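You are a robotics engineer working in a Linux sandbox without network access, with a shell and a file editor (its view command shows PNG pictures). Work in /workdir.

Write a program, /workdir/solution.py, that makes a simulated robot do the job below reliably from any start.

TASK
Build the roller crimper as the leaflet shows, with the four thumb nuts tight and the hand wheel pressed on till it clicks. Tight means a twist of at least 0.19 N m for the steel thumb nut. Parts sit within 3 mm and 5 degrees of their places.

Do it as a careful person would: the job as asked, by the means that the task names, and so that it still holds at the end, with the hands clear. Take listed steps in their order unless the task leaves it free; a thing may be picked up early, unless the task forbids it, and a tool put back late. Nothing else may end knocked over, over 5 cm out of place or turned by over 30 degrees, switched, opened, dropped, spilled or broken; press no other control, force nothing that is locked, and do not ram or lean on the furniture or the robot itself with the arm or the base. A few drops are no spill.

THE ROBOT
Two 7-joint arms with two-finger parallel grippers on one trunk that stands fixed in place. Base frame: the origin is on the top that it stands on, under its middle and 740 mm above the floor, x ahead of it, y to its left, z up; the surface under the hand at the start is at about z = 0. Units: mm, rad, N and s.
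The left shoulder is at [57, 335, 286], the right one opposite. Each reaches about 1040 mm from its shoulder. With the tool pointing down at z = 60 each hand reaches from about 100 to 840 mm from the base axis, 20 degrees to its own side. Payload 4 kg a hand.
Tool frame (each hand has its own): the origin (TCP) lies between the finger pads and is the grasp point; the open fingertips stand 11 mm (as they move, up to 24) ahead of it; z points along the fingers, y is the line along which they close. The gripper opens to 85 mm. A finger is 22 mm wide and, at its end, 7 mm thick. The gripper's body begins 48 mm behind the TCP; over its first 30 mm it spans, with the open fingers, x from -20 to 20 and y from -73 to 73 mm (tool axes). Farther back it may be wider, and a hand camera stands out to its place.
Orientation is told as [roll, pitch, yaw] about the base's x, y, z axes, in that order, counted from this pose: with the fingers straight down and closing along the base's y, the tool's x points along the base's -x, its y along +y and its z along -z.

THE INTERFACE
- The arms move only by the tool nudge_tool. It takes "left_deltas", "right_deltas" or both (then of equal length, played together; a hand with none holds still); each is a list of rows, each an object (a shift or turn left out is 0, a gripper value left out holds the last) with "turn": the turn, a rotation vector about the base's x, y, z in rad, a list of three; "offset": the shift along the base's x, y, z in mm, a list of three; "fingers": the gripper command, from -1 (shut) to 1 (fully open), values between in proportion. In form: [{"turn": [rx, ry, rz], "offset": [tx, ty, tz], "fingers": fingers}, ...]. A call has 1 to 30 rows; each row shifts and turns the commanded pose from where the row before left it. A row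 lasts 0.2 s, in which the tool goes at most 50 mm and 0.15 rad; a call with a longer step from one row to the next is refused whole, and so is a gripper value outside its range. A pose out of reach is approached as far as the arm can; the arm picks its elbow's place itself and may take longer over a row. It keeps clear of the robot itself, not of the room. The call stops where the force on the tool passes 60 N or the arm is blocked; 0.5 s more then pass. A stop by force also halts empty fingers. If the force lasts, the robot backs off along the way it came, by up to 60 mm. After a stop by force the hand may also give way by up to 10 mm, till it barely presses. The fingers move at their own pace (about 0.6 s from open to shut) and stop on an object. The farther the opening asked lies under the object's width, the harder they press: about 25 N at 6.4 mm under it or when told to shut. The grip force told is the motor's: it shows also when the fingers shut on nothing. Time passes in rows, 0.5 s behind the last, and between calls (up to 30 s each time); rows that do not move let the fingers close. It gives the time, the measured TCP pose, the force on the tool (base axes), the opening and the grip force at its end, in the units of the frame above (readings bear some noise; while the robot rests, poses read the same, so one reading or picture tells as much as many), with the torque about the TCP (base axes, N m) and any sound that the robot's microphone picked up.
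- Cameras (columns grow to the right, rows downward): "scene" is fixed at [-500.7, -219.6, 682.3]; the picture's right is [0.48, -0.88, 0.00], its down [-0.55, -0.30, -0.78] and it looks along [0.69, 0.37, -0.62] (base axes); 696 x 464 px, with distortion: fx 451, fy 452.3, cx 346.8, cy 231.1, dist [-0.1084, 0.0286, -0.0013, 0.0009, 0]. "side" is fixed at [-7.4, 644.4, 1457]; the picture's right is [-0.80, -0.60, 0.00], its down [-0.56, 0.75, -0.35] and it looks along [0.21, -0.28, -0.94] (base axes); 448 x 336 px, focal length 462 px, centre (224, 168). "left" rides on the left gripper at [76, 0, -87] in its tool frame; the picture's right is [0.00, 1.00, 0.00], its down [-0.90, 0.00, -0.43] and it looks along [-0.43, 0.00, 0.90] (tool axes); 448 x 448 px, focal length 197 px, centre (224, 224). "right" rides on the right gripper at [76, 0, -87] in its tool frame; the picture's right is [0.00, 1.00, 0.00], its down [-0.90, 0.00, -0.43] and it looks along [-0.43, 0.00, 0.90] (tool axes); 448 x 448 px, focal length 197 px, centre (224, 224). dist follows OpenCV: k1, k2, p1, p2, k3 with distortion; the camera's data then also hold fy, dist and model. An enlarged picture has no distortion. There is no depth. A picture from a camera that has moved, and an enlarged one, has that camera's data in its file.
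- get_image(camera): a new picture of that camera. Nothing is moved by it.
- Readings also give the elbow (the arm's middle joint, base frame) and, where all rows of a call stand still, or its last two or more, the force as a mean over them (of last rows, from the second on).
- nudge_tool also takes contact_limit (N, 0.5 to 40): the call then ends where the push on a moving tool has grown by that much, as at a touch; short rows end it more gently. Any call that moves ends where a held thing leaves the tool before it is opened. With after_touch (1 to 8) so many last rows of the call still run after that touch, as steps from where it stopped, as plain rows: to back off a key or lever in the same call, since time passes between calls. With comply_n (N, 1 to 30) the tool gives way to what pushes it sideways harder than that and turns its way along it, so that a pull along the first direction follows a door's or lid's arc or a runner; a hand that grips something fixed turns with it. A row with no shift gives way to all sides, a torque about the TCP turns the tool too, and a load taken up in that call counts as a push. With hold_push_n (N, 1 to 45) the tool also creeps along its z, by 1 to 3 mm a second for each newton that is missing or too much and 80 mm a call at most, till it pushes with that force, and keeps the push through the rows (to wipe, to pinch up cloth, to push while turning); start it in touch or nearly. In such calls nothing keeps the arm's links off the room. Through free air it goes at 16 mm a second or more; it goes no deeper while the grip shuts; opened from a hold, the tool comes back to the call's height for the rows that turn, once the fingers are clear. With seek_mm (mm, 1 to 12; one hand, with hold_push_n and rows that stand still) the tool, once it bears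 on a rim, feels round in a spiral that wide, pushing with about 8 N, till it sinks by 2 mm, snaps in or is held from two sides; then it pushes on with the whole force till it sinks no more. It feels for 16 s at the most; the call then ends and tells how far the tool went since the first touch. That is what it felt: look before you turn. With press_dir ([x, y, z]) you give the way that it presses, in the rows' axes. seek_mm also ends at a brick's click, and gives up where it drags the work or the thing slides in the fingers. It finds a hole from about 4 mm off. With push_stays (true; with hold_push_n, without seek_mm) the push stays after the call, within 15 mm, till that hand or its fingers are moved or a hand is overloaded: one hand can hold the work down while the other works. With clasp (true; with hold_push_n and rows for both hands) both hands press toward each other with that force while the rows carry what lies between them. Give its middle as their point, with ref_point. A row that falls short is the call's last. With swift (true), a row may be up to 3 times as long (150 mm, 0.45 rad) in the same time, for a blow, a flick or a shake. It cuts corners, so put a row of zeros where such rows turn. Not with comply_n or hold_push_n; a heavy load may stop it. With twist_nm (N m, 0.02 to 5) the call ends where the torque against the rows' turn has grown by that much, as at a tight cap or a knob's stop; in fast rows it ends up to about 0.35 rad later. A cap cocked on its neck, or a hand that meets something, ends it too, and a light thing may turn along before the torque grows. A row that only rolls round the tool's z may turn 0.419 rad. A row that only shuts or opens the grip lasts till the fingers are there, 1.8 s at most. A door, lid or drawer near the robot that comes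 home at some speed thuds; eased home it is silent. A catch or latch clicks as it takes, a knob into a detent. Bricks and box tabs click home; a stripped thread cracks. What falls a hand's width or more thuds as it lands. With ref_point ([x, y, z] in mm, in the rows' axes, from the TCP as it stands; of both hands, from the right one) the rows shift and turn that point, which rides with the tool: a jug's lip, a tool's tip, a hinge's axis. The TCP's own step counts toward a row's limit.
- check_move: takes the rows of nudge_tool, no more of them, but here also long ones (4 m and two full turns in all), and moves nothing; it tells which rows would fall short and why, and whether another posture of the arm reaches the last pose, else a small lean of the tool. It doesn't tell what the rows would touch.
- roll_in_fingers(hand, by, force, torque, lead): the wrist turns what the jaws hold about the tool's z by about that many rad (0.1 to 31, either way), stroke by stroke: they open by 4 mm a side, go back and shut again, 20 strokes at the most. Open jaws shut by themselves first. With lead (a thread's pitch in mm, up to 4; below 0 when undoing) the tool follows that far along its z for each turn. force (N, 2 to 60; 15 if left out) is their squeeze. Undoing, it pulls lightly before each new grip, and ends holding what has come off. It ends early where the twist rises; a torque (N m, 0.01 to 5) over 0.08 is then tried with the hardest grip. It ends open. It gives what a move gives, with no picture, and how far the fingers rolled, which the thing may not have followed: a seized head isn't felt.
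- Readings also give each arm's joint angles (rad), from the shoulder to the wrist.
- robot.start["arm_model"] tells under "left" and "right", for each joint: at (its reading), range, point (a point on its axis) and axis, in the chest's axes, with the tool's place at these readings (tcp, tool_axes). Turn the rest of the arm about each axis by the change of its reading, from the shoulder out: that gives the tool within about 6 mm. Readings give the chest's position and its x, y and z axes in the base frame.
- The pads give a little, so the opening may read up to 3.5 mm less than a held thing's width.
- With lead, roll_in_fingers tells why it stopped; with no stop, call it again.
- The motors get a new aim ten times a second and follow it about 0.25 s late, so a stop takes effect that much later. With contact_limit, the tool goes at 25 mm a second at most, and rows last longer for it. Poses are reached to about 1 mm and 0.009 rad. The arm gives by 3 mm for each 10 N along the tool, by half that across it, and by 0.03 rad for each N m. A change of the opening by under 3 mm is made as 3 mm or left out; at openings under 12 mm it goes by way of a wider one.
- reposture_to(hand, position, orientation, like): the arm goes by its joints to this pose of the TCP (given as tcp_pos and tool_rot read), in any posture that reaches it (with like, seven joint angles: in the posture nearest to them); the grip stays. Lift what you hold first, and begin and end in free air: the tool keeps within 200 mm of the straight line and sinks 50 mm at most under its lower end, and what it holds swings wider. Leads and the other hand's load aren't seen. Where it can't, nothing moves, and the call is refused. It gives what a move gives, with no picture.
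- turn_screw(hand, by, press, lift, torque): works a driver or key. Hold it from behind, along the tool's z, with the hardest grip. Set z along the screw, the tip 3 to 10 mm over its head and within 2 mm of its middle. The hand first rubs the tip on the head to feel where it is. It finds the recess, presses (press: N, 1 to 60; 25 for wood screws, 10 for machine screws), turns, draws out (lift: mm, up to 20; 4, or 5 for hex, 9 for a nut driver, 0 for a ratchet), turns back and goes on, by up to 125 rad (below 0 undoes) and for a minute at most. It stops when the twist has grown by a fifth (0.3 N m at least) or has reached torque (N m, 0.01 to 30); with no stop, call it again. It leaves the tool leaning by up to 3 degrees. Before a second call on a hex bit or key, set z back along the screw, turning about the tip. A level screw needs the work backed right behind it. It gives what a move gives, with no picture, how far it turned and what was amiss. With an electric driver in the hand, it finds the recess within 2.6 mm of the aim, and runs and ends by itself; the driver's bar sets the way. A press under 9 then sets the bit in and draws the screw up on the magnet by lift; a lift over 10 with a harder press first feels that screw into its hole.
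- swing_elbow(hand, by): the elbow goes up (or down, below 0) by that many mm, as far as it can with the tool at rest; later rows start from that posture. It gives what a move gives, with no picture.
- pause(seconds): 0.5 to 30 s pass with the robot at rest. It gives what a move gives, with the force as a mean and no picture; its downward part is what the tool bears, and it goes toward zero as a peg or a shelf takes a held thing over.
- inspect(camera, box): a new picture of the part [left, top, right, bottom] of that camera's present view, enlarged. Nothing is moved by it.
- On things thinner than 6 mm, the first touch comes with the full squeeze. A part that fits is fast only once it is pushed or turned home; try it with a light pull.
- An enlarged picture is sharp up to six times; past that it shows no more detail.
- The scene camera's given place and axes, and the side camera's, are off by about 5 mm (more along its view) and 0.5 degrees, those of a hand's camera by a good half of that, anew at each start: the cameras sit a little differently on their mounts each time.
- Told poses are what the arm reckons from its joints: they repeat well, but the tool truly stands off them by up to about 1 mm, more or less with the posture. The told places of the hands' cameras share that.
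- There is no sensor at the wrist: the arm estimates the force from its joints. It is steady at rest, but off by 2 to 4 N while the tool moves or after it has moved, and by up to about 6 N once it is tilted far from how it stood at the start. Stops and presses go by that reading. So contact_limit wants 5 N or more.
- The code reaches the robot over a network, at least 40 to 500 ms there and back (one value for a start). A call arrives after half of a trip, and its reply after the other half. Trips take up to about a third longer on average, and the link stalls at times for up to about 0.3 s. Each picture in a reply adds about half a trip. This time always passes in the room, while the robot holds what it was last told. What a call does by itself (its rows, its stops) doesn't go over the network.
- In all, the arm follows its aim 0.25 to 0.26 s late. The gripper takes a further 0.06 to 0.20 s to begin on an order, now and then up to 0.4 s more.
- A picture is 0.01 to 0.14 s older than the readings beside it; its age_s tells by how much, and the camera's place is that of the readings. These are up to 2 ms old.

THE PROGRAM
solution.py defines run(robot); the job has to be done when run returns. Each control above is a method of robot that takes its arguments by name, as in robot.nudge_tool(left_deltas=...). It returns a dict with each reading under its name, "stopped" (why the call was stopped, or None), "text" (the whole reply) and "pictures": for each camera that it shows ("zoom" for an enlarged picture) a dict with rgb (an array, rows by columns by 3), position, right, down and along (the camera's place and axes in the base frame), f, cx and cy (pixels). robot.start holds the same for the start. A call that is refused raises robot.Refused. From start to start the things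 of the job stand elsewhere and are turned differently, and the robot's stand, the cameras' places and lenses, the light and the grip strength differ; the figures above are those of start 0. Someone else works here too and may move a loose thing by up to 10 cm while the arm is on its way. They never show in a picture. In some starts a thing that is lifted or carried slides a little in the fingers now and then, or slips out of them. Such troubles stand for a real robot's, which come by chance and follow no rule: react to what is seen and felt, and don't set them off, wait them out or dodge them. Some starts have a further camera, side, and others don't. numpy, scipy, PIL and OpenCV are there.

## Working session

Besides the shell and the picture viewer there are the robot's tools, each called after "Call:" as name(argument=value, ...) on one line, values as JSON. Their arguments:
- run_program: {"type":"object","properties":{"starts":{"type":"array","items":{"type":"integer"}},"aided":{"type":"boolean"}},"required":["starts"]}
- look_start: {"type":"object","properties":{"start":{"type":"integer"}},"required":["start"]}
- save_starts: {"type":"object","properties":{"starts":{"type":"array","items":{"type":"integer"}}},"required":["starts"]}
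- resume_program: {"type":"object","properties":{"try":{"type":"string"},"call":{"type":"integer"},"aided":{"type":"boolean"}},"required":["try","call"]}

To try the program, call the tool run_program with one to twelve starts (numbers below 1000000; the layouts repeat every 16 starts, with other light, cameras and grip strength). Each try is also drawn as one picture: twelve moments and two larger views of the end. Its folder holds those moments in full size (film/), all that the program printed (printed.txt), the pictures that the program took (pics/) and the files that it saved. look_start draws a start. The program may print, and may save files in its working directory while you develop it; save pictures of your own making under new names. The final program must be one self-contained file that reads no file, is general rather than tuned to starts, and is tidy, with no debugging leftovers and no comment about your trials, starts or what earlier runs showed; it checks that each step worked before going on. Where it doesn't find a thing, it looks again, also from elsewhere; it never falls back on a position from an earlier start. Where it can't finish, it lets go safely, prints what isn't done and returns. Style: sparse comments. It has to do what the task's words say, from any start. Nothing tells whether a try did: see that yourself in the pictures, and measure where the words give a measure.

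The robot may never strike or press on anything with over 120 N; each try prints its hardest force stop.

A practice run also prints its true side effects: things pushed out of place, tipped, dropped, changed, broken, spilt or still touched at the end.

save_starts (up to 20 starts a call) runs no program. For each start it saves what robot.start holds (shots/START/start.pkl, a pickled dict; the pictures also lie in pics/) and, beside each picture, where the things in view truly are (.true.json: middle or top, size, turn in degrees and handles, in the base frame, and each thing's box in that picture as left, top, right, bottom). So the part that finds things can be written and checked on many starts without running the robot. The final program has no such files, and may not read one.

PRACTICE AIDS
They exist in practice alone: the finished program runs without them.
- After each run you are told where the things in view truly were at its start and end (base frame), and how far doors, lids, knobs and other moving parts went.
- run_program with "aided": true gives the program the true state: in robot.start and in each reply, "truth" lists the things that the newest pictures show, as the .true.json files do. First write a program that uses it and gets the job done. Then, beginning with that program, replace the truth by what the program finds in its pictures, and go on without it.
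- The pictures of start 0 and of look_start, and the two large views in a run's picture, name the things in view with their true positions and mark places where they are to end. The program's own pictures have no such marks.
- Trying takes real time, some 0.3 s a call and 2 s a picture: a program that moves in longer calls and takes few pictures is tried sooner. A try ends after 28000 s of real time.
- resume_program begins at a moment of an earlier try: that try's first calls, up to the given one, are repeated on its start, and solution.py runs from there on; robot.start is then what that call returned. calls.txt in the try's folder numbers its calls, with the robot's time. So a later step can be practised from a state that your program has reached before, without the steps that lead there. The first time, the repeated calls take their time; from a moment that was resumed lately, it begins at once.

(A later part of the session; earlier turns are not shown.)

```bash
cd /workdir && cat src/30_vision.py
```

```text
# ---------------------------------------------------------------- pictures and outlines

def tints(rgb):
    """Redness, blueness and brightness, all as logarithms; colours that glare has bleached are restored."""
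    r, g, b = np.moveaxis(np.log(rgb + 8), -1, 0)
    glare = ramp(rgb[..., 1], 195, 255) ** 2
    return np.stack([(1 + 2.2 * glare) * (r - g), (1 + 2.2 * glare) * (b - g), g + .4 * glare], -1)


def table_tint(pictures):
    t = np.vstack([tints(p['rgb'][::3, ::3].astype(np.float32)).reshape(-1, 3) for p in pictures])
    brown = (t[:, 0] > .11) & (t[:, 0] < .4) & (t[:, 1] > -.42) & (t[:, 1] < -.05) & (t[:, 2] > 4.1)
    return np.median(t[brown] if brown.sum() > 200 else t, 0)


class View:
    """A picture with its camera; blind lists the solids that are known to stand in the way."""

    def __init__(self, picture, table, mount=np.eye(4), blind=()):
        self.rgb = np.asarray(picture['rgb'], np.float32)
        axes = np.column_stack([picture['right'], picture['down'], picture['along']])
        self.told = pose(picture['position'], Rotation.from_matrix(axes).as_matrix())
        self.pose = self.told @ mount
        self.f = picture['f']
        self.centre = np.array([picture['cx'], picture['cy']]) - .5
        self.bulge = picture.get('dist', (0, 0))[:2]
        self.size = np.array(self.rgb.shape[1::-1])
        self.table, self.blind = table, []
        self.hide(blind)

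    def hide(self, solids):
        rays = self.rays(grid((0, self.size[0]), (0, self.size[1])))
        middle = unit(rays.sum(0))
        for solid in solids:
            way = solid[0][:3, 3] - self.eye
            spread = np.arccos((rays @ middle).min()) + np.arcsin(min(norm(solid[1]) / norm(way), 1))
            if norm(way) < norm(solid[1]) or np.arccos(unit(way) @ middle) < spread + .05:
                self.blind.append(solid)
        self.__dict__.pop('clear', None)

    @property
    def eye(self):
        return self.pose[:3, 3]

    def project(self, points, camera=None):
        T = self.pose if camera is None else camera
        d = (points - T[:3, 3]) @ T[:3, :3]
        xy = d[..., :2] / np.maximum(d[..., 2:], 1e-2)
        if self.bulge[0]:
            r = np.minimum((xy ** 2).sum(-1, keepdims=True), 2)
            xy = xy * (1 + self.bulge[0] * r + self.bulge[1] * r * r)
        return self.centre + self.f * xy

    def rays(self, uv):
        xy = bent = (uv - self.centre) / self.f
        for _ in range(3):
            r = (xy ** 2).sum(1, keepdims=True)
            xy = bent / (1 + self.bulge[0] * r + self.bulge[1] * r * r)
        return unit(np.c_[xy, np.ones(len(xy))]) @ self.pose[:3, :3].T

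    def on_level(self, uv, z):
        d = self.rays(uv)
        return self.eye + d * (z - self.eye[2]) / np.minimum(d[:, 2:], -1e-3)

    def scale(self, point):
        """Pixels to the millimetre at this point."""
        return self.f / max((point - self.eye) @ self.pose[:3, 2], 1)

    def sees(self, points, grow=.5):
        uv = self.project(points)
        return ((uv > 2) & (uv < self.size - 3)).all(-1) & ~hidden(self.blind, self.eye, points, grow)

    def sample(self, image, uv):
        flat = np.clip(uv, -9, 9999).astype(np.float32).reshape(-1, 2)
        rows = np.pad(flat, ((0, -len(flat) % 256), (0, 0))).reshape(-1, 256, 2)
        out = cv2.remap(image, rows, None, cv2.INTER_LINEAR, borderMode=cv2.BORDER_REPLICATE)
        return out.reshape(-1, *image.shape[2:])[:len(flat)].reshape(*uv.shape[:-1], *image.shape[2:])

    @cached_property
    def colours(self):
        """For each colour, how much each pixel has of it, from 0 to 1."""
        tint = tints(cv2.GaussianBlur(self.rgb, (0, 0), .8)) - self.table.astype(np.float32)
        a, b, light = np.moveaxis(tint, -1, 0)
        table = ramp(np.abs(a), .1, .06) * ramp(np.abs(b), .15, .1)
        weight, lit = (cv2.blur(cv2.blur(m, (91, 91)), (61, 61)) for m in (table, table * light))
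        light = light - lit / (weight + .02)
        green = ramp(-a - b, .15, .25) * ramp(-a, .2, .28) * ramp(b, -.22, -.12)
        grey = ramp(-a, .06, .13) * ramp(a, -.4, -.32) * ramp(np.abs(b - .14), .28, .18) * (1 - green)
        warm = ramp(a, -.35, -.27) * ramp(a, .3, .2)
        dark = ramp(-light, .7, 1) * ramp(np.abs(a + .1), .25, .17) * (1 - green)
        return {'table': table, 'green': green, 'red': ramp(a, .18, .36), 'blue': ramp(-a, .25, .4) * ramp(b, .25, .4),
                'yellow': ramp(-b, .14, .32) * warm, 'gold': ramp(-b, .1, .3) * warm,
                'wood': ramp(-b, .05, .13) * ramp(-b, .75, .55) * warm,
                'mark': ramp(-b, .1, .25) * ramp(light, .1, .3),
                'steel': grey, 'white': grey * ramp(light, -.35, .15),
                'black': np.maximum(grey * ramp(light, .35, .1), dark)}

    @cached_property
    def clear(self):
        return self.free_of(self.blind)

    def free_of(self, solids):
        """One for each pixel that shows none of these solids."""
        mask = np.zeros(self.size[::-1], np.uint8)
        for solid in solids:
            points = hull_points(solid, 3)
            depth = (points - self.eye) @ self.pose[:3, 2] - 5
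            cuts = [a + (b - a) * da / (da - db) for a, da in zip(points, depth) if da > 0
                    for b, db in zip(points[depth < 0], depth[depth < 0])]
            if (depth > 0).any():
                uv = self.project(np.vstack([points[depth > 0], *cuts]))
                cv2.fillConvexPoly(mask, cv2.convexHull(uv.astype(np.int32)), 1)
        mask[[0, -1]] = mask[:, [0, -1]] = 1
        return 1 - mask.astype(np.float32)

    def shows(self, name, points, unseen=0.):
        """The colour's share at points on the table."""
        return self.sample(unseen + (self.colours[name] - unseen) * self.clear, self.project(points))


class Outline:
    """Points along edges. tone is the colour step expected from their left to their right, if any."""

    def __init__(self):
        self.pieces = []

    def add(self, points, tangents, tone=(0, 0, 0), weight=1., keep=True):
        n = len(points)
        rows = np.c_[points, np.broadcast_to(tangents, (n, 3)), np.tile(tone, (n, 1)), np.full(n, weight)]
        self.pieces.append(rows[np.broadcast_to(keep, n)])

    def line(self, a, b, step, trim=1.5, **options):
        a, b = np.array(a, float), np.array(b, float)
        length = norm(b - a)
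        k = np.linspace(trim, length - trim, max(int(length / step), 2))[:, None]
        self.add(a + k * unit(b - a), unit(b - a), **options)

    def ring(self, centre, axis, radius, count, facing=None, **options):
        """A circle, anticlockwise about axis; with facing, only the side that is turned toward that eye."""
        u = unit(np.cross(axis, EY))
        angles = np.arange(count)[:, None] * 2 * np.pi / count
        out = np.cos(angles) * u + np.sin(angles) * np.cross(axis, u)
        points = centre + radius * out
        keep = True if facing is None else (unit(facing - points) * out).sum(1) > .15
        self.add(points, np.cross(axis, out), keep=keep, **options)

    def flanks(self, a, b, radius, eye, *spread, **options):
        """The two lines that bound a cylinder as seen from eye."""
        a, b = np.array(a, float), np.array(b, float)
        axis = unit(b - a)
        toward = eye - a - axis * (axis @ (eye - a))
        if norm(toward) > 1.5 * radius:
            k = radius / norm(toward)
            for s in (-1, 1):
                out = radius * (k * unit(toward) + s * np.sqrt(1 - k * k) * np.cross(axis, unit(toward)))
                self.line(a + out, b + out, *spread, **options)

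    @property
    def weight(self):
        return sum(rows[:, 9].sum() for rows in self.pieces)

    def placed(self, T, view):
        """Points, tangents, tones and weights of what the view can see with the model at T."""
        rows = np.vstack(self.pieces)
        rows = rows[view.sees(carry(T, rows[:, :3]))]
        return rows[:, :3], rows[:, 3:6], rows[:, 6:9], rows[:, 9]


BRIGHTER, GROOVE = (.58, .58, .58), 5.4


def plate_outline(eye):
    out = Outline()
    corners = np.array([(-144.6, -74.7), (144.6, -74.7), (144.6, 74.7), (-144.6, 74.7)])
    for a, b in zip(corners, np.roll(corners, -1, 0)):
        a, b = np.r_[a, PLATE_TOP], np.r_[b, PLATE_TOP]
        if (eye - a) @ np.cross(unit(b - a), EZ) < 5:
            out.line(a, b, 5, 3, tone=(.7, -.7, 0))
    for x in (-30, 0, 30):
        corners = np.array([(x - 9.25, -70.1, PLATE_TOP), (x + 9.25, -70.1, PLATE_TOP), (x, -47.5, PLATE_TOP)])
        for a, b in zip(corners, np.roll(corners, -1, 0)):
            out.line(a, b, 3, 3, tone=(-.85, -.5, 0), weight=1.01)
    for x, y in PINS:
        out.ring(np.array([x, y, PIN_TOP]), EZ, 3.05, 10, tone=(-.9, -.2, -.4), weight=.5)
    return out


def part_outline(kind, eye):
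    out, half = Outline(), kind.half
    if kind.form == 'bar':
        for along, (j, k) in enumerate([(1, 2), (0, 2), (0, 1)]):
            for sj, sk in itertools.product((-1, 1), repeat=2):
                a = -half.copy()
                a[j], a[k] = sj * half[j], sk * half[k]
                b = a + 2 * half * np.eye(3)[along]
                sight = unit(eye - (a + b) / 2)
                low, high = sorted([sj * sight[j], sk * sight[k]])
                if high > 0 and not 0 < low < .1:
                    pieces = [(a, a + 29 * EX), (b - 29 * EX, b)] if along == 0 and sk in kind.grooves else [(a, b)]
                    for piece in pieces:
                        out.line(*piece, max(kind.size[along] / 30, 2), weight=1. if low <= 0 else .7)
        for s, side in itertools.product(kind.grooves, (-1, 1)):
            if s * eye[2] > half[2] + .2 * norm(eye):
                out.line((GROOVE * side, -9, s * half[2]), (GROOVE * side, 9, s * half[2]), 2)
            if side * eye[1] > half[1] + .2 * norm(eye):
                a = np.linspace(.3, np.pi - .3, 10)[:, None]
                out.add((0, side * half[1], s * half[2]) + GROOVE * (np.cos(a) * EX - s * np.sin(a) * EZ),
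                        np.sin(a) * EX + s * np.cos(a) * EZ, weight=1.5)
    elif kind.form == 'ring':
        for i, (a, b, radius) in enumerate(kind.sections()):
            ends = np.array([a, kind.sections()[0][0] if i else b])[:, None] * EZ
            if not i or eye[2] < .1 * norm(eye):
                out.flanks(*ends, radius, eye, 2, .7, weight=.6)
                for end, side in zip(ends, (-1, 1)):
                    face = side * (eye - end)[2] > .1 * norm(eye)
                    out.ring(end, EZ, radius, 40 - 16 * i, None if face else eye, weight=1. if face else .4)
    elif kind is WHEEL:
        x, radius = half[:2]
        out.flanks(-10 * EX, 10 * EX, radius, eye, 1.5)
        for side in (-1, 1):
            if side * eye[0] > x + .1 * norm(eye):
                out.ring(side * x * EX, EX, radius - 2.1, 50)
                out.ring((x + .75 if side > 0 else -x) * EX, EX, 11.75 if side > 0 else 6.1, 24, weight=1.5)
            else:
                out.ring(side * 10 * EX, EX, radius, 60, eye)
    else:
        for a, b, radius in kind.sections():
            out.flanks(a * EX, b * EX, radius, eye, max((b - a) / 40, 2))
            for x, s in ((a, -1), (b, 1)):
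                if radius > 5 or abs(x) in (136, STUB_END):
                    out.ring(x * EX, EX, radius, int(2 * radius) + 12, None if s * (eye[0] - x) > 10 else eye)
    side = 1 if eye[2] > 0 else -1
    if abs(eye[2]) > half[2] + .2 * norm(eye):
        for x in kind.holes:
            out.ring(np.array([x, 0, side * kind.half[2]]), side * EZ, kind.bore, 20, tone=BRIGHTER, weight=1.5)
    return out


def normals(view, points, tangents, camera=None):
    uv = view.project(points, camera)
    t = unit(view.project(points + .05 * tangents, camera) - uv)
    return uv, np.stack([-t[..., 1], t[..., 0]], -1)


def steps_across(view, uv, n, tones, reach):
    """Where the picture has an edge near each point: offset along n in pixels, and its strength."""
    s = np.arange(-np.ceil(reach) - 3, np.ceil(reach) + 3.1, .5)
    across = uv[:, None] + s[:, None] * n[:, None]
    along = (n[:, ::-1] * [1, -1])[:, None]
    strip = sum(view.sample(view.rgb, across + k * along) for k in (-1.3, 0, 1.3)) / 3
    step, s = strip[:, 4:] - strip[:, :-4], s[2:-2]
    strength = np.where(tones.any(1)[:, None], np.einsum('nsc,nc->ns', step, tones), norm(step, axis=2))
    best = (strength * (1 - .6 * (s / (reach + 2)) ** 2))[:, 4:-4].argmax(1) + 4
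    near = np.take_along_axis(strength, best[:, None] + np.arange(-4, 5), 1)
    share = np.maximum(near - .5 * near[:, 4:5], 0) + 1e-9
    peaked = near[:, 4] >= .9 * near.max(1)
    return s[best] + share @ np.arange(-2, 2.1, .5) / share.sum(1), near[:, 4] * peaked


def edge_equations(view, outline, place, x, reach, free=None):
    """Normal equations that draw an outline onto the picture's edges; place(x) is (model, camera)."""
    T, camera = place(x)
    points, tangents, tones, weights = outline(carry(inv(T), camera[:3, 3])).placed(T, view)
    if len(points) < 8:
        return np.zeros((len(x), len(x))), np.zeros(len(x)), np.zeros(0), weights[:0]
    uv, n = normals(view, carry(T, points), tangents @ T[:3, :3].T, camera)
    offset, strength = steps_across(view, uv, n, tones, reach)
    J = np.zeros((len(uv), len(x)))
    for j in range(len(x)) if free is None else free:
        T, camera = place(x + 1e-4 * np.eye(len(x))[j])
        J[:, j] = ((view.project(carry(T, points), camera) - uv) * n).sum(1) / 1e-4
    trust = ramp(strength, 3, 14)
    w = weights * trust / (1 + (offset / (.3 * reach + .15)) ** 2) ** 1.5 / .6 ** 2
    return J.T @ (w[:, None] * J), J.T @ (w * offset), ramp(strength, 4, 8) * (np.abs(offset) < 1.5), weights


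Fit = namedtuple('Fit', 'pose share weight')


def fit(views, outline, T, spread, reach, axes=np.eye(4), rounds=10):
    """Refines a pose, held back by spread along and about these axes; share tells how many edges were met."""
    frame = pose(T[:3, 3], axes[:3, :3])
    own, x, stiffness = inv(frame) @ T, np.zeros(6), np.diag(1 / np.array(spread, float) ** 2)
    for k in (1, 1, .7, .5, .3, .2, .1, .1, 0, 0)[-rounds:]:
        A, b, met, weights = stiffness.copy(), -stiffness @ x, [], []
        for view in views:
            pixels = max(k * reach * view.scale(T[:3, 3]), 1.5)
            a, c, m, w = edge_equations(view, outline, lambda y: (frame @ twist(y) @ own, view.pose), x, pixels)
            A, b, met, weights = A + a, b + c, np.r_[met, m], np.r_[weights, w]
        x += np.linalg.solve(A, b)
    return Fit(frame @ twist(x) @ own, met @ weights / max(weights.sum(), 25), weights.sum())


def sweep(views, kind, poses, offsets, step):
    """Tries the part's outline at each pose plus each offset; gives the poses that agree best with the views."""
    grains, found = [], []
    for view in views:
        smooth = cv2.GaussianBlur(view.rgb, (0, 0), 1.2)
        gx, gy = (cv2.Sobel(smooth, -1, *order) / 8 for order in ((1, 0), (0, 1)))
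        grain = np.dstack([(gx * gx - gy * gy).sum(2), 2 * (gx * gy).sum(2)]) / \
            ((gx * gx + gy * gy).sum(2, keepdims=True) + 8)
        grains.append(cv2.GaussianBlur(grain, (0, 0), .45 * step * view.scale(poses[0][:3, 3])))
    for T in poses:
        scores = np.zeros(len(offsets))
        for view, grain in zip(views, grains):
            points, tangents, _, weights = kind.outline(carry(inv(T), view.eye)).placed(T, view)
            if len(points) >= 8:
                some = slice(None, None, len(points) // 70 + 1)
                uv, n = normals(view, carry(T, points[some]), tangents[some] @ T[:3, :3].T)
                expected = np.c_[n[:, 0] ** 2 - n[:, 1] ** 2, 2 * n[:, 0] * n[:, 1]] * weights[some, None]
                moves = (view.project(T[:3, 3] + offsets) - view.project(T[:3, 3]))[:, None]
                scores += view.sample(grain, uv + moves).reshape(len(offsets), -1) @ expected.ravel() \
                    / max(weights[some].sum(), 25)
        found.append((scores.max(), shift(*offsets[scores.argmax()]) @ T))
    return [T for _, T in sorted(found, key=lambda item: -item[0])]
```

```bash
cd /workdir && cat src/40_find.py
```

```text
# ---------------------------------------------------------------- finding things

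def find_plate(views):
    """The plate's rough pose from any pictures, or None."""
    cell, xs, ys = 4, np.arange(-200, 900, 4), np.arange(-700, 700, 4)
    points = np.c_[grid(xs, ys), np.full(len(xs) * len(ys), PLATE_TOP)]
    green = sum(v.shows('green', points) for v in views)
    brown = sum(v.shows('table', points) for v in views)
    evidence = ((green - brown) / np.maximum(green + brown, 1)).reshape(len(xs), -1).astype(np.float32)
    offsets = grid(*[np.arange(-190, 191, cell)] * 2)
    best = (0, None)
    for yaw in np.radians(np.arange(0, 180, 2)):
        beyond = (np.abs(offsets @ turn(yaw * EZ)[:2, :2]) - [145, 75]).max(1)
        kernel = (beyond < 0) / (beyond < 0).sum() - ((beyond > 0) & (beyond < 24)) / 3000
        score = cv2.matchTemplate(evidence, kernel.reshape(96, 96).astype(np.float32), cv2.TM_CCORR)
        i, j = np.unravel_index(score.argmax(), score.shape)
        if score[i, j] > best[0]:
            best = score[i, j], shift(xs[i] + 190, ys[j] + 190) @ turn(yaw * EZ)
    if best[0] < .6:
        return None
    marks = grid(np.arange(-46, 47, 2), np.arange(-74, -40, 2), [PLATE_TOP])
    options = [best[1], best[1] @ turn(np.pi * EZ)]
    yellow = [sum(v.shows('mark', carry(T, marks)).mean() for v in views) for T in options]
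    return options[np.argmax(yellow)] if max(yellow) > max(.05, 2 * min(yellow)) else None


def calibrate(views, plate):
    """Fits the plate and the camera's place on its mount to several views of one hand."""
    x = np.zeros(9 + 6 * len(views))
    spread = np.r_[15, 15, .08, [3] * 3, [.007] * 3, np.tile([.35] * 3 + [.001] * 3, len(views))]
    stiffness = np.diag(1 / spread ** 2)
    for reach in (6, 6, 4, 3, 2, 1, .6, 0, 0):
        A, b, shares = stiffness.copy(), -stiffness @ x, []
        for i, view in enumerate(views):
            own = slice(9 + 6 * i, 15 + 6 * i)
            a, c, met, weights = edge_equations(
                view, plate_outline,
                lambda y: (plate @ shift(y[0], y[1]) @ turn(y[2] * EZ), view.told @ twist(y[3:9] + y[own])),
                x, max(reach * view.scale(plate[:3, 3]), 1.5), [*range(9), *range(own.start, own.stop)])
            A, b = A + a, b + c
            shares.append(met @ weights / max(weights.sum(), 60))
        x += np.linalg.solve(A, b)
    return plate @ shift(x[0], x[1]) @ turn(x[2] * EZ), twist(x[3:9]), np.median(shares)


def find_leaflet(views, plate):
    """Pose of the middle of the leaflet's lower edge, or None."""
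    w = LEAFLET_SIZE[0] / 2
    up = np.array([0, np.cos(LEAFLET_SLOPE), np.sin(LEAFLET_SLOPE)])
    along, rise = np.linspace(6 - w, w - 6, 21), np.linspace(8, 100, 8)
    paper = np.array([x * EX + 7 * up for x in along] + [s * (w - 6) * EX + r * up for s in (-1, 1) for r in rise])
    around = np.array([(x, -7, 0) for x in along] + [s * (w + 7) * EX + r * up for s in (-1, 1) for r in rise])

    def scores(options):
        total, seen = 0, 1e-3
        for view in views:
            inner, outer = (np.vstack([carry(T, p) for T in options]) for p in (paper, around))
            both = view.sees(inner) & view.sees(outer)
            step = view.sample(view.colours['white'], view.project(inner)) - \
                view.sample(view.colours['white'], view.project(outer))
            total = total + (step * both).reshape(len(options), -1).sum(1)
            seen = seen + both.reshape(len(options), -1).sum(1)
        return total / np.maximum(seen, 30)

    best = plate @ shift(y=190)
    for x, y, yaw in ((np.arange(-100, 101, 12), np.arange(-80, 81, 7), np.arange(-.12, .13, .04)),
                      (np.arange(-15, 16, 3), np.arange(-8, 9, 2), np.arange(-.03, .04, .01))):
        options = [best @ shift(a, b) @ turn(c * EZ) for a, b, c in grid(x, y, yaw)]
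        found = scores(options)
        best = options[found.argmax()]
    return best if found.max() > .3 else None


def leaflet_solids(T):
    w, h = LEAFLET_SIZE
    return moved(T @ turn(LEAFLET_SLOPE * EX), [box((0, h / 2, -100), (w / 2 + 3, h / 2 + 3, 104))])


def find_table(views, plate):
    """The table's least and greatest x and y in the plate's frame."""
    steps = np.arange(-1000, 1001, 10)
    points = carry(plate, grid(steps, steps, [0]))
    brown = sum(view.shows('table', points) > .5 for view in views).reshape(len(steps), -1) > 0
    seen = sum(view.sample(view.clear, view.project(points)) for view in views).reshape(len(steps), -1) > 0
    edges = []
    for on, known, across in ((brown, seen, np.abs(steps) < 300), (brown.T, seen.T, np.abs(steps) < 550)):
        off = steps[(on[:, across].sum(1) < .25 * known[:, across].sum(1)) & (known[:, across].mean(1) > .2)]
        edges.append([max(off[off < -300], default=-700), min(off[off > 300], default=700)])
    return np.array(edges, float).T


def matches(view, kind, near, reach, least=.4):
    """Places within reach of near where the part's silhouette fits its colour, as (score, pose)."""
    cell = np.interp(max(kind.size), [16, 70, 220], [1, 1.6, 2.5])
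    lean = norm((view.eye - near)[:2]) / (view.eye[2] - near[2])
    n = int((norm(kind.half[:2]) + kind.half[2] * min(lean, 2) * 1.3 + 8) / cell)
    m = n + int(reach / cell)
    points = near + cell * grid(np.arange(-m, m + 1), np.arange(-m, m + 1), [0])
    evidence = view.shows(kind.colour, points, .35).reshape(2 * m + 1, -1)
    yaws = [0] if kind.form == 'ring' else np.arange(0, np.pi, np.pi / (60 if kind.size[0] > 100 else 30))
    corners, scores = hull_points(kind.solids()[0]), []
    blur = int(2 * max(4, 2.5 / view.scale(near)) / cell) | 1
    for yaw in yaws:
        rays = carry(pose(near) @ turn(yaw * EZ), corners) - view.eye
        flat = (view.eye + rays * (near[2] - view.eye[2]) / rays[:, 2:] - near)[:, 1::-1] / cell + n
        inside = np.zeros((2 * n + 1, 2 * n + 1), np.uint8)
        cv2.fillConvexPoly(inside, cv2.convexHull(np.round(16 * flat).astype(np.int32)), 1, shift=4)
        band = cv2.dilate(inside, np.ones((blur + 2, blur + 2), np.uint8)) - cv2.dilate(inside, None)
        inside = cv2.erode(inside, None)
        kernel = inside / max(inside.sum(), 1) - band / max(band.sum(), 1)
        scores.append(cv2.matchTemplate(evidence, kernel.astype(np.float32), cv2.TM_CCORR))
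    best, which = np.max(scores, 0), np.argmax(scores, 0)
    peaks = (best > least) & (best == cv2.dilate(best, np.ones((int(24 / cell) | 1,) * 2, np.uint8)))
    return sorted(((float(best[i, j]), pose(near + cell * np.array([i + n - m, j + n - m, 0])) @
                    turn(yaws[which[i, j]] * EZ)) for i, j in np.argwhere(peaks)), key=lambda found: -found[0])


def sightings(view, kind, allowed):
    """Every place where the view seems to show this kind of part; allowed tells which points may hold one."""
    mask = (view.colours[kind.colour] * view.clear > .5).astype(np.uint8)
    uv = np.argwhere(mask)[:, ::-1]
    points = view.on_level(uv, kind.rest)
    wrong = ~allowed(points)
    mask[uv[wrong, 1], uv[wrong, 0]] = 0
    count, labels = cv2.connectedComponents(cv2.morphologyEx(mask, cv2.MORPH_CLOSE, np.ones((3, 3), np.uint8)))
    found = []
    for label in range(1, count):
        blob = points[(labels[uv[:, 1], uv[:, 0]] == label) & ~wrong]
        if len(blob) < 12:
            continue
        extent, middle = np.ptp(blob, axis=0).max(), (blob.min(0) + blob.max(0)) / 2
        area = len(blob) / view.scale(middle) ** 2 / (kind.size[0] * kind.size[1])
        if area > .25 and .4 * max(kind.size) < extent < 2 * max(kind.size) + 90:
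            found += matches(view, kind, middle, 10 + abs(extent - kind.size[0]) / 2)
    return found


def pointing(view, kind, T):
    """Above zero if the drive roller's stub, or the wheel's red face, is at the +x end of this pose."""
    if kind is WHEEL:
        side = np.sign(carry(inv(T), view.eye)[0])
        face = carry(T, grid([side * kind.half[0]], np.arange(-9, 10, 2), np.arange(-9, 10, 2)))
        return side * (view.shows('red', face).mean() - .15)
    ends = [carry(T, s * grid(np.arange(139, 153), np.arange(-3, 4), [0])) for s in (1, -1)]
    bare = [view.shows('table', end, .5).mean() + view.shows('green', end).mean() for end in ends]
    return bare[1] - bare[0]


class Carving:
    """For the space round a point: how far the views agree that a part's colour is there (1) or nothing is (-1)."""

    def __init__(self, views, evidence, kind, point, ground):
        self.cell = np.interp(kind.size[0], (16, 70, 220), (1, 2, 3))
        across = np.arange(-1, 1, self.cell / (20 + kind.size[0])) * (20 + kind.size[0])
        axes = point[0] + across, point[1] + across, np.arange(-2 * self.cell, 165, self.cell)
        self.points = grid(*axes)
        values = np.mean([view.sample(cv2.GaussianBlur(image, (0, 0), .5 * self.cell * view.scale(point)),
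                                      view.project(self.points)) for view, image in zip(views, evidence)], 0)
        likely = np.flatnonzero(values > -.5)
        values[likely[distance(ground, self.points[likely]) < -1]] = -1
        self.values = values.reshape([len(axis) for axis in axes])
        frame, half, radius = kind.solids()[0]
        body = grid(*[np.linspace(1 - h, h - 1, 9 if h > 30 else 4) for h in half])
        if radius:
            body[:, :2] *= (np.abs(body[:, :2]).max(1) / norm(body[:, :2], axis=1))[:, None]
        self.body = carry(frame, body)

    def fill(self, poses):
        """How well the part's body agrees with the carving at each pose."""
        points = self.body @ np.swapaxes(poses[..., :3, :3], -1, -2) + poses[..., None, :3, 3]
        cells = np.moveaxis(np.round((points - self.points[0]) / self.cell).astype(int), -1, 0)
        return self.values.flat[np.ravel_multi_index(cells, self.values.shape, 'clip')].mean(-1)

    def search(self):
        """Poses with a good fill, the best first, climbed to from random ones."""
        dice, length = np.random.default_rng(0), norm(self.body, axis=1).max()
        weights = np.exp(10. * self.values.ravel())
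        poses = np.tile(np.eye(4), (9000, 1, 1))
        poses[:, :3, 3] = self.points[dice.choice(len(weights), len(poses), p=weights / weights.sum())]
        angles = dice.uniform(-np.pi, np.pi, (len(poses), 3))
        angles[:, 1] *= dice.choice((0, .1, .5), len(poses))
        poses[:, :3, :3] = Rotation.from_euler('xyz', angles).as_matrix()
        poses = poses[np.argsort(-self.fill(poses))[:120]]
        for step in np.geomspace(.2 * length, .2 * self.cell, 30):
            spins = dice.normal(0, [.25, .7 * step / length, .7 * step / length], (20, len(poses), 3))
            trials = np.tile(poses, (len(spins) + 1, 1, 1, 1))
            trials[1:, :, :3, :3] @= Rotation.from_rotvec(spins.reshape(-1, 3)).as_matrix().reshape(*spins.shape, 3)
            trials[1:, :, :3, 3] += dice.normal(0, step, spins.shape) * dice.random(spins.shape) ** 2
            poses = trials[self.fill(trials).argmax(0), np.arange(len(poses))]
        kept = []
        for T in poses[np.argsort(-self.fill(poses))]:
            if all(gap(T, S)[0] > 4 + .15 * length or (length > 35 and abs(T[:3, 0] @ S[:3, 0]) < .98) for S in kept):
                kept.append(T)
        return kept


def attitudes(kind, T):
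    """The poses that a carving may not tell from T."""
    if kind.form == 'bar':
        return [T @ turn(roll * EX) for roll in np.arange(12) * np.pi / 6]
    if kind.form == 'roller':
        return [T, T @ turn(np.pi * EZ)]
    return [pose(T[:3, 3]) @ turn(yaw * EZ) @ turn(pitch * EY) @ turn(np.pi / 2 * np.cross(kind.axis, EZ))
            for pitch in np.linspace(0, np.pi, 13)
            for yaw in np.linspace(0, 2 * np.pi, int(24 * np.sin(pitch)) + 1, endpoint=False)]


def locate(views, evidence, kind, point, ground, source):
    """The part of this kind that the views show near a point; ground is what it may lie on.

    A part that looks the same either way up is taken to have tipped away from the point source.
    """
    def judged(T, askew):
        spread = [3, 3, 3, .2, .2, .2] if askew else [3, 3, .15, 1e-4, 1e-4, .1]
        T = fit(views, kind.outline, T, spread, 1.2 if kind.form == 'roller' else 2.5).pose
        fits = [fit([view], kind.outline, T, [.5] * 3 + [.003] * 3, .5, rounds=2) for view in views]
        enough = .7 * sum(kind.outline(carry(inv(T), view.eye)).weight for view in views)
        share = .3 + sum((f.share - .3) * f.weight for f in fits) / max(sum(f.weight for f in fits), enough)
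        loose = ramp(spacing(ground, beads(moved(T, kind.solids()))), 5, 25)
        part = Part(kind, kind.tidy(T), (1 - trust) * share + trust * carving.fill(T) - .15 * loose - .05 * askew, askew)
        part.info = share, carving.fill(T)  #dbg
        return part

    def merit(part):
        return part.score + .02 * part.pose[2, 2] + .01 * part.pose[:3, 2] @ unit((part.pose[:3, 3] - source) * [1, 1, 0])

    trust = .4 if kind.form == 'roller' else .15 if kind is NUT else .25
    carving, found = Carving(views, evidence, kind, point, ground), []
    step = np.interp(kind.size[0], (16, 70), (1.2, 1.8))
    across = step * np.arange(-3, 4)
    levels = (0, PLATE_TOP, kind.rest - kind.half[2]) if kind.cradled else (0, PLATE_TOP)
    for rough in carving.search()[:4]:
        poses = attitudes(kind, rough)
        flats = [flat for T in poses for flat in (kind.laid(T, level) for level in levels)
                 if gap(flat, T)[0] < 12 and gap(flat, T)[1] < (.35 if kind.form == 'bar' else .13)]
        found += [judged(T, True) for T in sweep(views, kind, poses, grid(across, across, across - step), step)[:6]]
        if flats:
            found += [judged(T, False) for T in sweep(views, kind, flats, grid(across, across, [0]), step)[:10]]
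    best = max(found, key=merit)
    return max((judged(best.pose @ turn(np.pi * v), best.askew) for v in (0 * EX, EX, EY, EZ)), key=merit)
```

```bash
cd /workdir && cat src/50_arm.py src/60_bench.py
```

```text
# ---------------------------------------------------------------- one arm

class Arm:
    """pose is where the tool is, aim is where it was last told to be."""

    def __init__(self, robot, side):
        self.robot, self.side = robot, side
        self.mount = np.eye(4)
        self.part, self.grasp, self.span = None, None, 0
        self.read(robot.start)
        self.aim = self.pose

    def read(self, reply):
        def value(name):
            return np.array(reply[f'{self.side}_{name}'], float)
        self.pose = pose(value('tcp_pos'), Rotation.from_euler('xyz', value('tool_rot')).as_matrix()) @ DOWN
        self.q, self.elbow = value('joint angles') * JOINT_SIGNS[self.side], value('elbow')
        self.width, self.force = float(value('grip_width')), value('wrist_force')
        self.reply = reply

    @property
    def held(self):
        """The pose of the held part."""
        return self.pose @ self.grasp

    def use(self, control, **arguments):
        self.read(getattr(self.robot, control)(hand=self.side, **arguments))
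        self.aim = self.pose

    def rows(self, poses):
        return [{'offset': (B[:3, 3] - A[:3, 3]).tolist(), 'turn': rotvec(B @ inv(A)).tolist()}
                for A, B in zip([self.aim, *poses], poses)]

    def play(self, poses, width=None, **options):
        """Runs through these poses; False if the arm was stopped on the way."""
        for i in range(0, len(poses), 30):
            rows = self.rows(poses[i:i + 30])
            if width is not None:
                rows[0]['fingers'] = float(np.clip(width / 42.5 - 1, -1, 1))
            self.read(self.robot.nudge_tool(**{f'{self.side}_deltas': rows}, **options))
            self.aim = poses[i + len(rows) - 1]
            if self.reply['stopped']:
                self.aim = self.pose
                tell(self, 'STOP')  #dbg
            if self.part and (self.width < self.span - 5 or 'left the tool' in (self.reply['stopped'] or '')):
                part, self.part = self.part, None
                raise Astray(f'the {part.kind.name} slipped out of the fingers', self.held[:3, 3])
            if self.reply['stopped']:
                return False
        apart, angle = gap(self.aim, self.pose)
        if apart > 3 or angle > .03 or 'hold_push_n' in options:
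            self.aim = self.pose
        return True

    def line(self, goal, step=30., rest=0, **options):
        apart, angle = gap(self.aim, goal)
        n = int(max(apart / step, angle / min(.12, step / 100))) + 1
        return self.play([blend(self.aim, goal, (i + 1) / n) for i in range(n)] + [goal] * rest, **options)

    def settle(self, goal):
        """Brings the tool itself to a pose, whatever load has been bending the arm."""
        for _ in range(4):
            if gap(self.pose, goal)[0] > .7:
                self.aim = pose(self.pose[:3, 3], self.aim[:3, :3])
                self.line(pose(goal[:3, 3], self.aim[:3, :3]), 2)

    def push(self, force, direction, rows=6, **options):
        self.play([self.aim] * rows, hold_push_n=force, press_dir=list(map(float, direction)), **options)

    def grip(self, width):
        self.play([self.aim], width)

    def let_go(self, spare):
        part, self.part = self.part, None
        self.grip(self.span + spare)
        return part

    def load(self):
        return moved(self.grasp, self.part.kind.solids()) if self.part else []

    def solids(self):
        return moved(self.pose, gripper(self.width) + self.load()) + links(self.side, self.elbow, self.pose)

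    def picture(self, points=None):
        """A picture of the hand's camera, enlarged to just hold these points."""
        if points is None:
            return self.robot.get_image(camera=self.side)['pictures'][self.side]
        local = carry(inv(self.pose @ LENS @ self.mount), points)
        uv = np.clip(PIXELS / 2 + FOCAL * local[:, :2] / np.maximum(local[:, 2:], 1), 0, PIXELS)
        half = np.clip(np.ptp(uv, axis=0).max() / 2, 38, PIXELS / 2)
        middle = np.clip((uv.min(0) + uv.max(0)) / 2, half, PIXELS - half)
        frame = [int(round(c)) for c in np.r_[middle - half, middle + half]]
        return self.robot.inspect(camera=self.side, box=frame)['pictures']['zoom']


def perch(side, azimuth, radius=310, height=340, roll=0.):
    out = turn(azimuth * EZ) @ shift(radius, 0, height)
    return shift(*SHOULDERS[side][:2]) @ out @ turn((np.pi + roll) * EZ) @ DOWN


def facing(side, point, roll=0.):
    """The tool upright at a point, its camera turned by roll from the side away from the arm's base."""
    x, y = (point - SHOULDERS[side])[:2]
    return perch(side, np.arctan2(y, x), np.hypot(x, y), point[2], roll)


def clearance(side, postures, shape, obstacles):
    """The least gap between the obstacles and the arm in these postures; shape holds the hand's beads."""
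    spheres, k = [], np.linspace(0, 1, 8)[:, None]
    for q in postures:
        elbow, T = chain(side, q)
        wrist = T[:3, 3] - WRIST * T[:3, 2]
        arm = np.r_[elbow + .6 * k * (SHOULDERS[side] - elbow), elbow + k * (wrist - elbow)]
        spheres += [np.c_[carry(T, shape[:, :3]), shape[:, 3]], np.c_[arm, np.r_[75 - 20 * k, 75 - 27 * k]]]
    return spacing(obstacles, np.vstack(spheres))


def route(side, start, goal, shape, obstacles, margin=22):
    """Tool poses, a row apart, of a free way between two poses; None if there is none."""
    ends = [joints(side, start), joints(side, goal)]
    if ends[0] is None or not in_reach(ends[1]):
        return None
    room = [min(clearance(side, [q], shape, obstacles) - 3, margin) for q in ends]
    poses = [shift(z=rise) @ T @ shift(z=-back) for T in (start, goal)
             for rise, back in ((50, 0), (110, 0), (190, 0), (280, 0), (0, 80), (60, 80), (0, 160))]
    dice, low, high = np.random.default_rng(0), np.minimum(*ends), np.maximum(*ends)
    for radius in np.r_[dice.uniform(150, 600, 70), dice.uniform(130, 230, 30)]:
        q = dice.uniform(low, high)
        poses.append(perch(side, q[0] + dice.normal(0, .3), radius, dice.uniform(180, 450), dice.normal(0, .3) - q[6]))
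    vias = [q for q in (joints(side, T) for T in poses) if in_reach(q)]
    nodes = np.array(ends + [q for q in vias if clearance(side, [q], shape, obstacles) >= margin])
    lengths = norm((nodes[:, None] - nodes) * [450, 450, 0, 350, 300, 300, 150], axis=2) + 40
    free = set()

    def between(i, j, step):
        return np.linspace(nodes[i], nodes[j], int(lengths[i, j] / step) + 2)[1:]

    for _ in range(1500):
        before = dijkstra(lengths, indices=0, return_predecessors=True)[1]
        if before[1] < 0:
            break
        path = [1]
        while path[0]:
            path.insert(0, before[path[0]])
        for i, j in zip(path, path[1:]):
            need, postures = min([margin] + [room[k] for k in (i, j) if k < 2]), between(i, j, 25)
            middle_first = sorted(range(len(postures)), key=lambda k: (k + 1) % 6 * 99 + abs(k - len(postures) / 2))
            if (i, j) in free or all(clearance(side, [postures[k]], shape, obstacles) >= need for k in middle_first):
                free.add((i, j))
            else:
                lengths[i, j] = lengths[j, i] = 0
                break
        else:
            rows = [start]
            for i, j in zip(path, path[1:]):
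                fine = [chain(side, q)[1] for q in between(i, j, 6)]
                for T, after in zip(fine, fine[1:]):
                    apart, angle = gap(rows[-1], after)
                    if apart > 42 or angle > .135:
                        rows.append(T)
                rows += [fine[-1]] * 2
            return rows[1:]
    return None


# ---------------------------------------------------------------- moving about the bench

class Bench:
    """What is known about the table, and how the arms get about on it."""
    HEADROOM = box((0, 0, -50), (2000, 2000, 105))

    def __init__(self, robot):
        self.robot = robot
        self.arms = [Arm(robot, side) for side in SHOULDERS]
        self.tints = {}
        self.plate, self.edges = None, None
        self.fixtures, self.walls = POST + column('left') + column('right'), []
        self.loose, self.fitted, self.cradles = [], [], {}
        self.perches = {side: [] for side in SHOULDERS}

    def other(self, arm):
        return self.arms[arm is self.arms[0]]

    def built(self):
        pegs = [] if self.plate is None else moved(self.plate, PEGS)
        return pegs + [solid for part in self.fitted for solid in part.solids()]

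    def scenery(self, but=None):
        return self.fixtures + self.built() + [s for part in self.loose if part is not but for s in part.solids()]

    def stands(self):
        """The plate itself and the cradles."""
        cradles = {part.kind: part.cradle() for part in self.loose if part.kind.cradled}
        return moved(self.plate, [SLAB]) + list({**cradles, **self.cradles}.values())

    def view(self, camera, picture, of_load=False):
        blind = list(self.fixtures)
        for arm in self.arms:
            own = moved(arm.pose, fingers(arm.width) + ([] if of_load else arm.load()))
            blind += own if arm.side == camera else arm.solids()
        blind = [s for s in blind if distance([s], np.array([picture['position']]))[0] > 0]
        if camera not in self.tints:
            self.tints[camera] = table_tint([picture])
        mounts = {arm.side: arm.mount for arm in self.arms}
        return View(picture, self.tints[camera], mounts.get(camera, np.eye(4)), blind)

    def look(self, arm, solids=(), margin=0., of_load=False):
        """A view of the hand's camera, enlarged to hold these solids."""
        points = np.vstack([hull_points(solid, margin) for solid in solids]) if solids else None
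        return self.view(arm.side, arm.picture(points), of_load)

    def room(self, arm, poses, width, obstacles):
        postures = [joints(arm.side, T) for T in poses]
        if not all(map(in_reach, postures)):
            return -np.inf
        return clearance(arm.side, postures, hand(round(width)), obstacles + self.walls)

    def way(self, arm, goal, alone=False):
        obstacles = self.scenery() + self.walls + [self.HEADROOM] + ([] if alone else self.other(arm).solids())
        return route(arm.side, arm.aim, goal, beads(gripper(arm.width) + arm.load()), obstacles)

    def follow(self, arm, rows, width=None):
        if not arm.play(rows, width) or gap(arm.pose, rows[-1])[0] > 8:
            raise Trouble(f'the {arm.side} arm was held up on its way')
        if norm(arm.elbow - chain(arm.side, joints(arm.side, rows[-1]))[0]) > 80:
            arm.use('swing_elbow', by=150)

    def travel(self, arm, goal, width=None, then=()):
        """Goes to a pose by a free way; the other arm makes room for that and for the poses in then."""
        rows = self.way(arm, goal, alone=True)
        if rows:
            self.park(self.other(arm), self.reaching(arm, [*rows[::4], goal, *then]))
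            rows = self.way(arm, goal)
        if not rows:
            raise Trouble(f'the {arm.side} arm finds no free way')
        self.follow(arm, rows, width)

    @contextmanager
    def visit(self, arm, above, goal, width=None):
        """Brings the hand to a pose above its goal, and back there afterwards whatever has happened."""
        self.travel(arm, above, width, [goal])
        try:
            yield
        finally:
            arm.line(pose(above[:3, 3], arm.aim[:3, :3]), 25)

    def park(self, arm, busy):
        """Takes an idle arm well away from the solids in busy."""
        def room(T):
            return clearance(arm.side, [joints(arm.side, T)], hand(85), busy)

        here = room(arm.pose) if joints(arm.side, arm.pose) is not None else 0
        if here < 110:
            options = [(.05 * gap(T, arm.pose)[0] - min(room(T), 200), T) for T in self.perches[arm.side]]
            for _, T in sorted(options, key=lambda option: option[0])[:6]:
                rows = room(T) > here + 10 and self.way(arm, T)
                if rows:
                    return self.follow(arm, rows)

    def raise_elbow(self, arm):
        """Brings the arm into the plain elbow-up posture that the planning assumes."""
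        arm.line(shift(z=max(390 - arm.pose[2, 3], 0)) @ arm.aim, 45)
        x, y = (arm.pose[:3, 3] - SHOULDERS[arm.side])[:2]
        T = perch(arm.side, np.arctan2(y, x), 340, 390)
        arm.use('reposture_to', position=T[:3, 3].tolist(),
                orientation=Rotation.from_matrix((T @ DOWN)[:3, :3]).as_euler('xyz').tolist(),
                like=(joints(arm.side, T) * JOINT_SIGNS[arm.side]).tolist())

    def reaching(self, arm, poses):
        """The solids of this arm at these tool poses."""
        return [solid for T in poses if joints(arm.side, T) is not None for solid in
                moved(T, gripper(40)) + links(arm.side, chain(arm.side, joints(arm.side, T))[0], T)]

    def overview(self):
        """More and more views of the table, the later ones from high above whatever may stand on it."""
        views = [self.view(camera, picture) for camera, picture in self.robot.start['pictures'].items()]
        for arm in self.arms:
            self.raise_elbow(arm)
        yield views
        self.walls = [box((0, 0, 0), (2000, 2000, 290))]
        for azimuth, roll, arm in itertools.product((0, .6, -.6), (1.5, -1.5), self.arms):
            rows = self.way(arm, perch(arm.side, azimuth, 420, 390, roll))
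            if rows:
                self.follow(arm, rows)
                views.append(self.look(arm))
                yield views

    def get_bearings(self):
        for views in self.overview():
            plate = find_plate(views)
            leaflet = None if plate is None else find_leaflet(views, plate)
            if leaflet is not None:
                break
        else:
            raise Trouble('the base plate and the leaflet are not found')
        self.plate = plate
        self.edges = low, high = find_table(views, plate)
        self.fixtures += leaflet_solids(leaflet)
        self.walls = moved(plate, [box((0, high[1] + 500, 0), (2000, 500, 2000)),
                                   box((low[0] - 600, 0, 0), (500, 2000, 2000)),
                                   box((high[0] + 600, 0, 0), (500, 2000, 2000)),
                                   box((0, low[1] - 650, 0), (2000, 500, 2000))])
        for arm in self.arms:
            perches = [perch(arm.side, a, radius) for a in np.arange(-2.7, 2.8, .3) for radius in (280, 440, 600)]
            self.perches[arm.side] = [T for T in perches if self.room(arm, [T], 85, self.scenery()) > 35]
        return views

    def calibrate(self, arm):
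        """Measures the plate's pose and the seat of this hand's camera from three sides."""
        for _ in range(3):
            views = []
            for roll in (-1.7, 0, 1.7):
                self.travel(arm, facing(arm.side, carry(self.plate, (0, -10, 205)), roll), 85)
                views.append(self.look(arm, moved(self.plate, [SLAB]), 5))
            plate, mount, share = calibrate(views, self.plate)
            print('calibrate', arm.side, round(share, 2))  #dbg
            if share > .6:
                self.plate, arm.mount = plate, mount
                return
            plate = find_plate(views + [self.look(arm)])
            self.plate = self.plate if plate is None else plate
        raise Trouble('the base plate cannot be measured')
```

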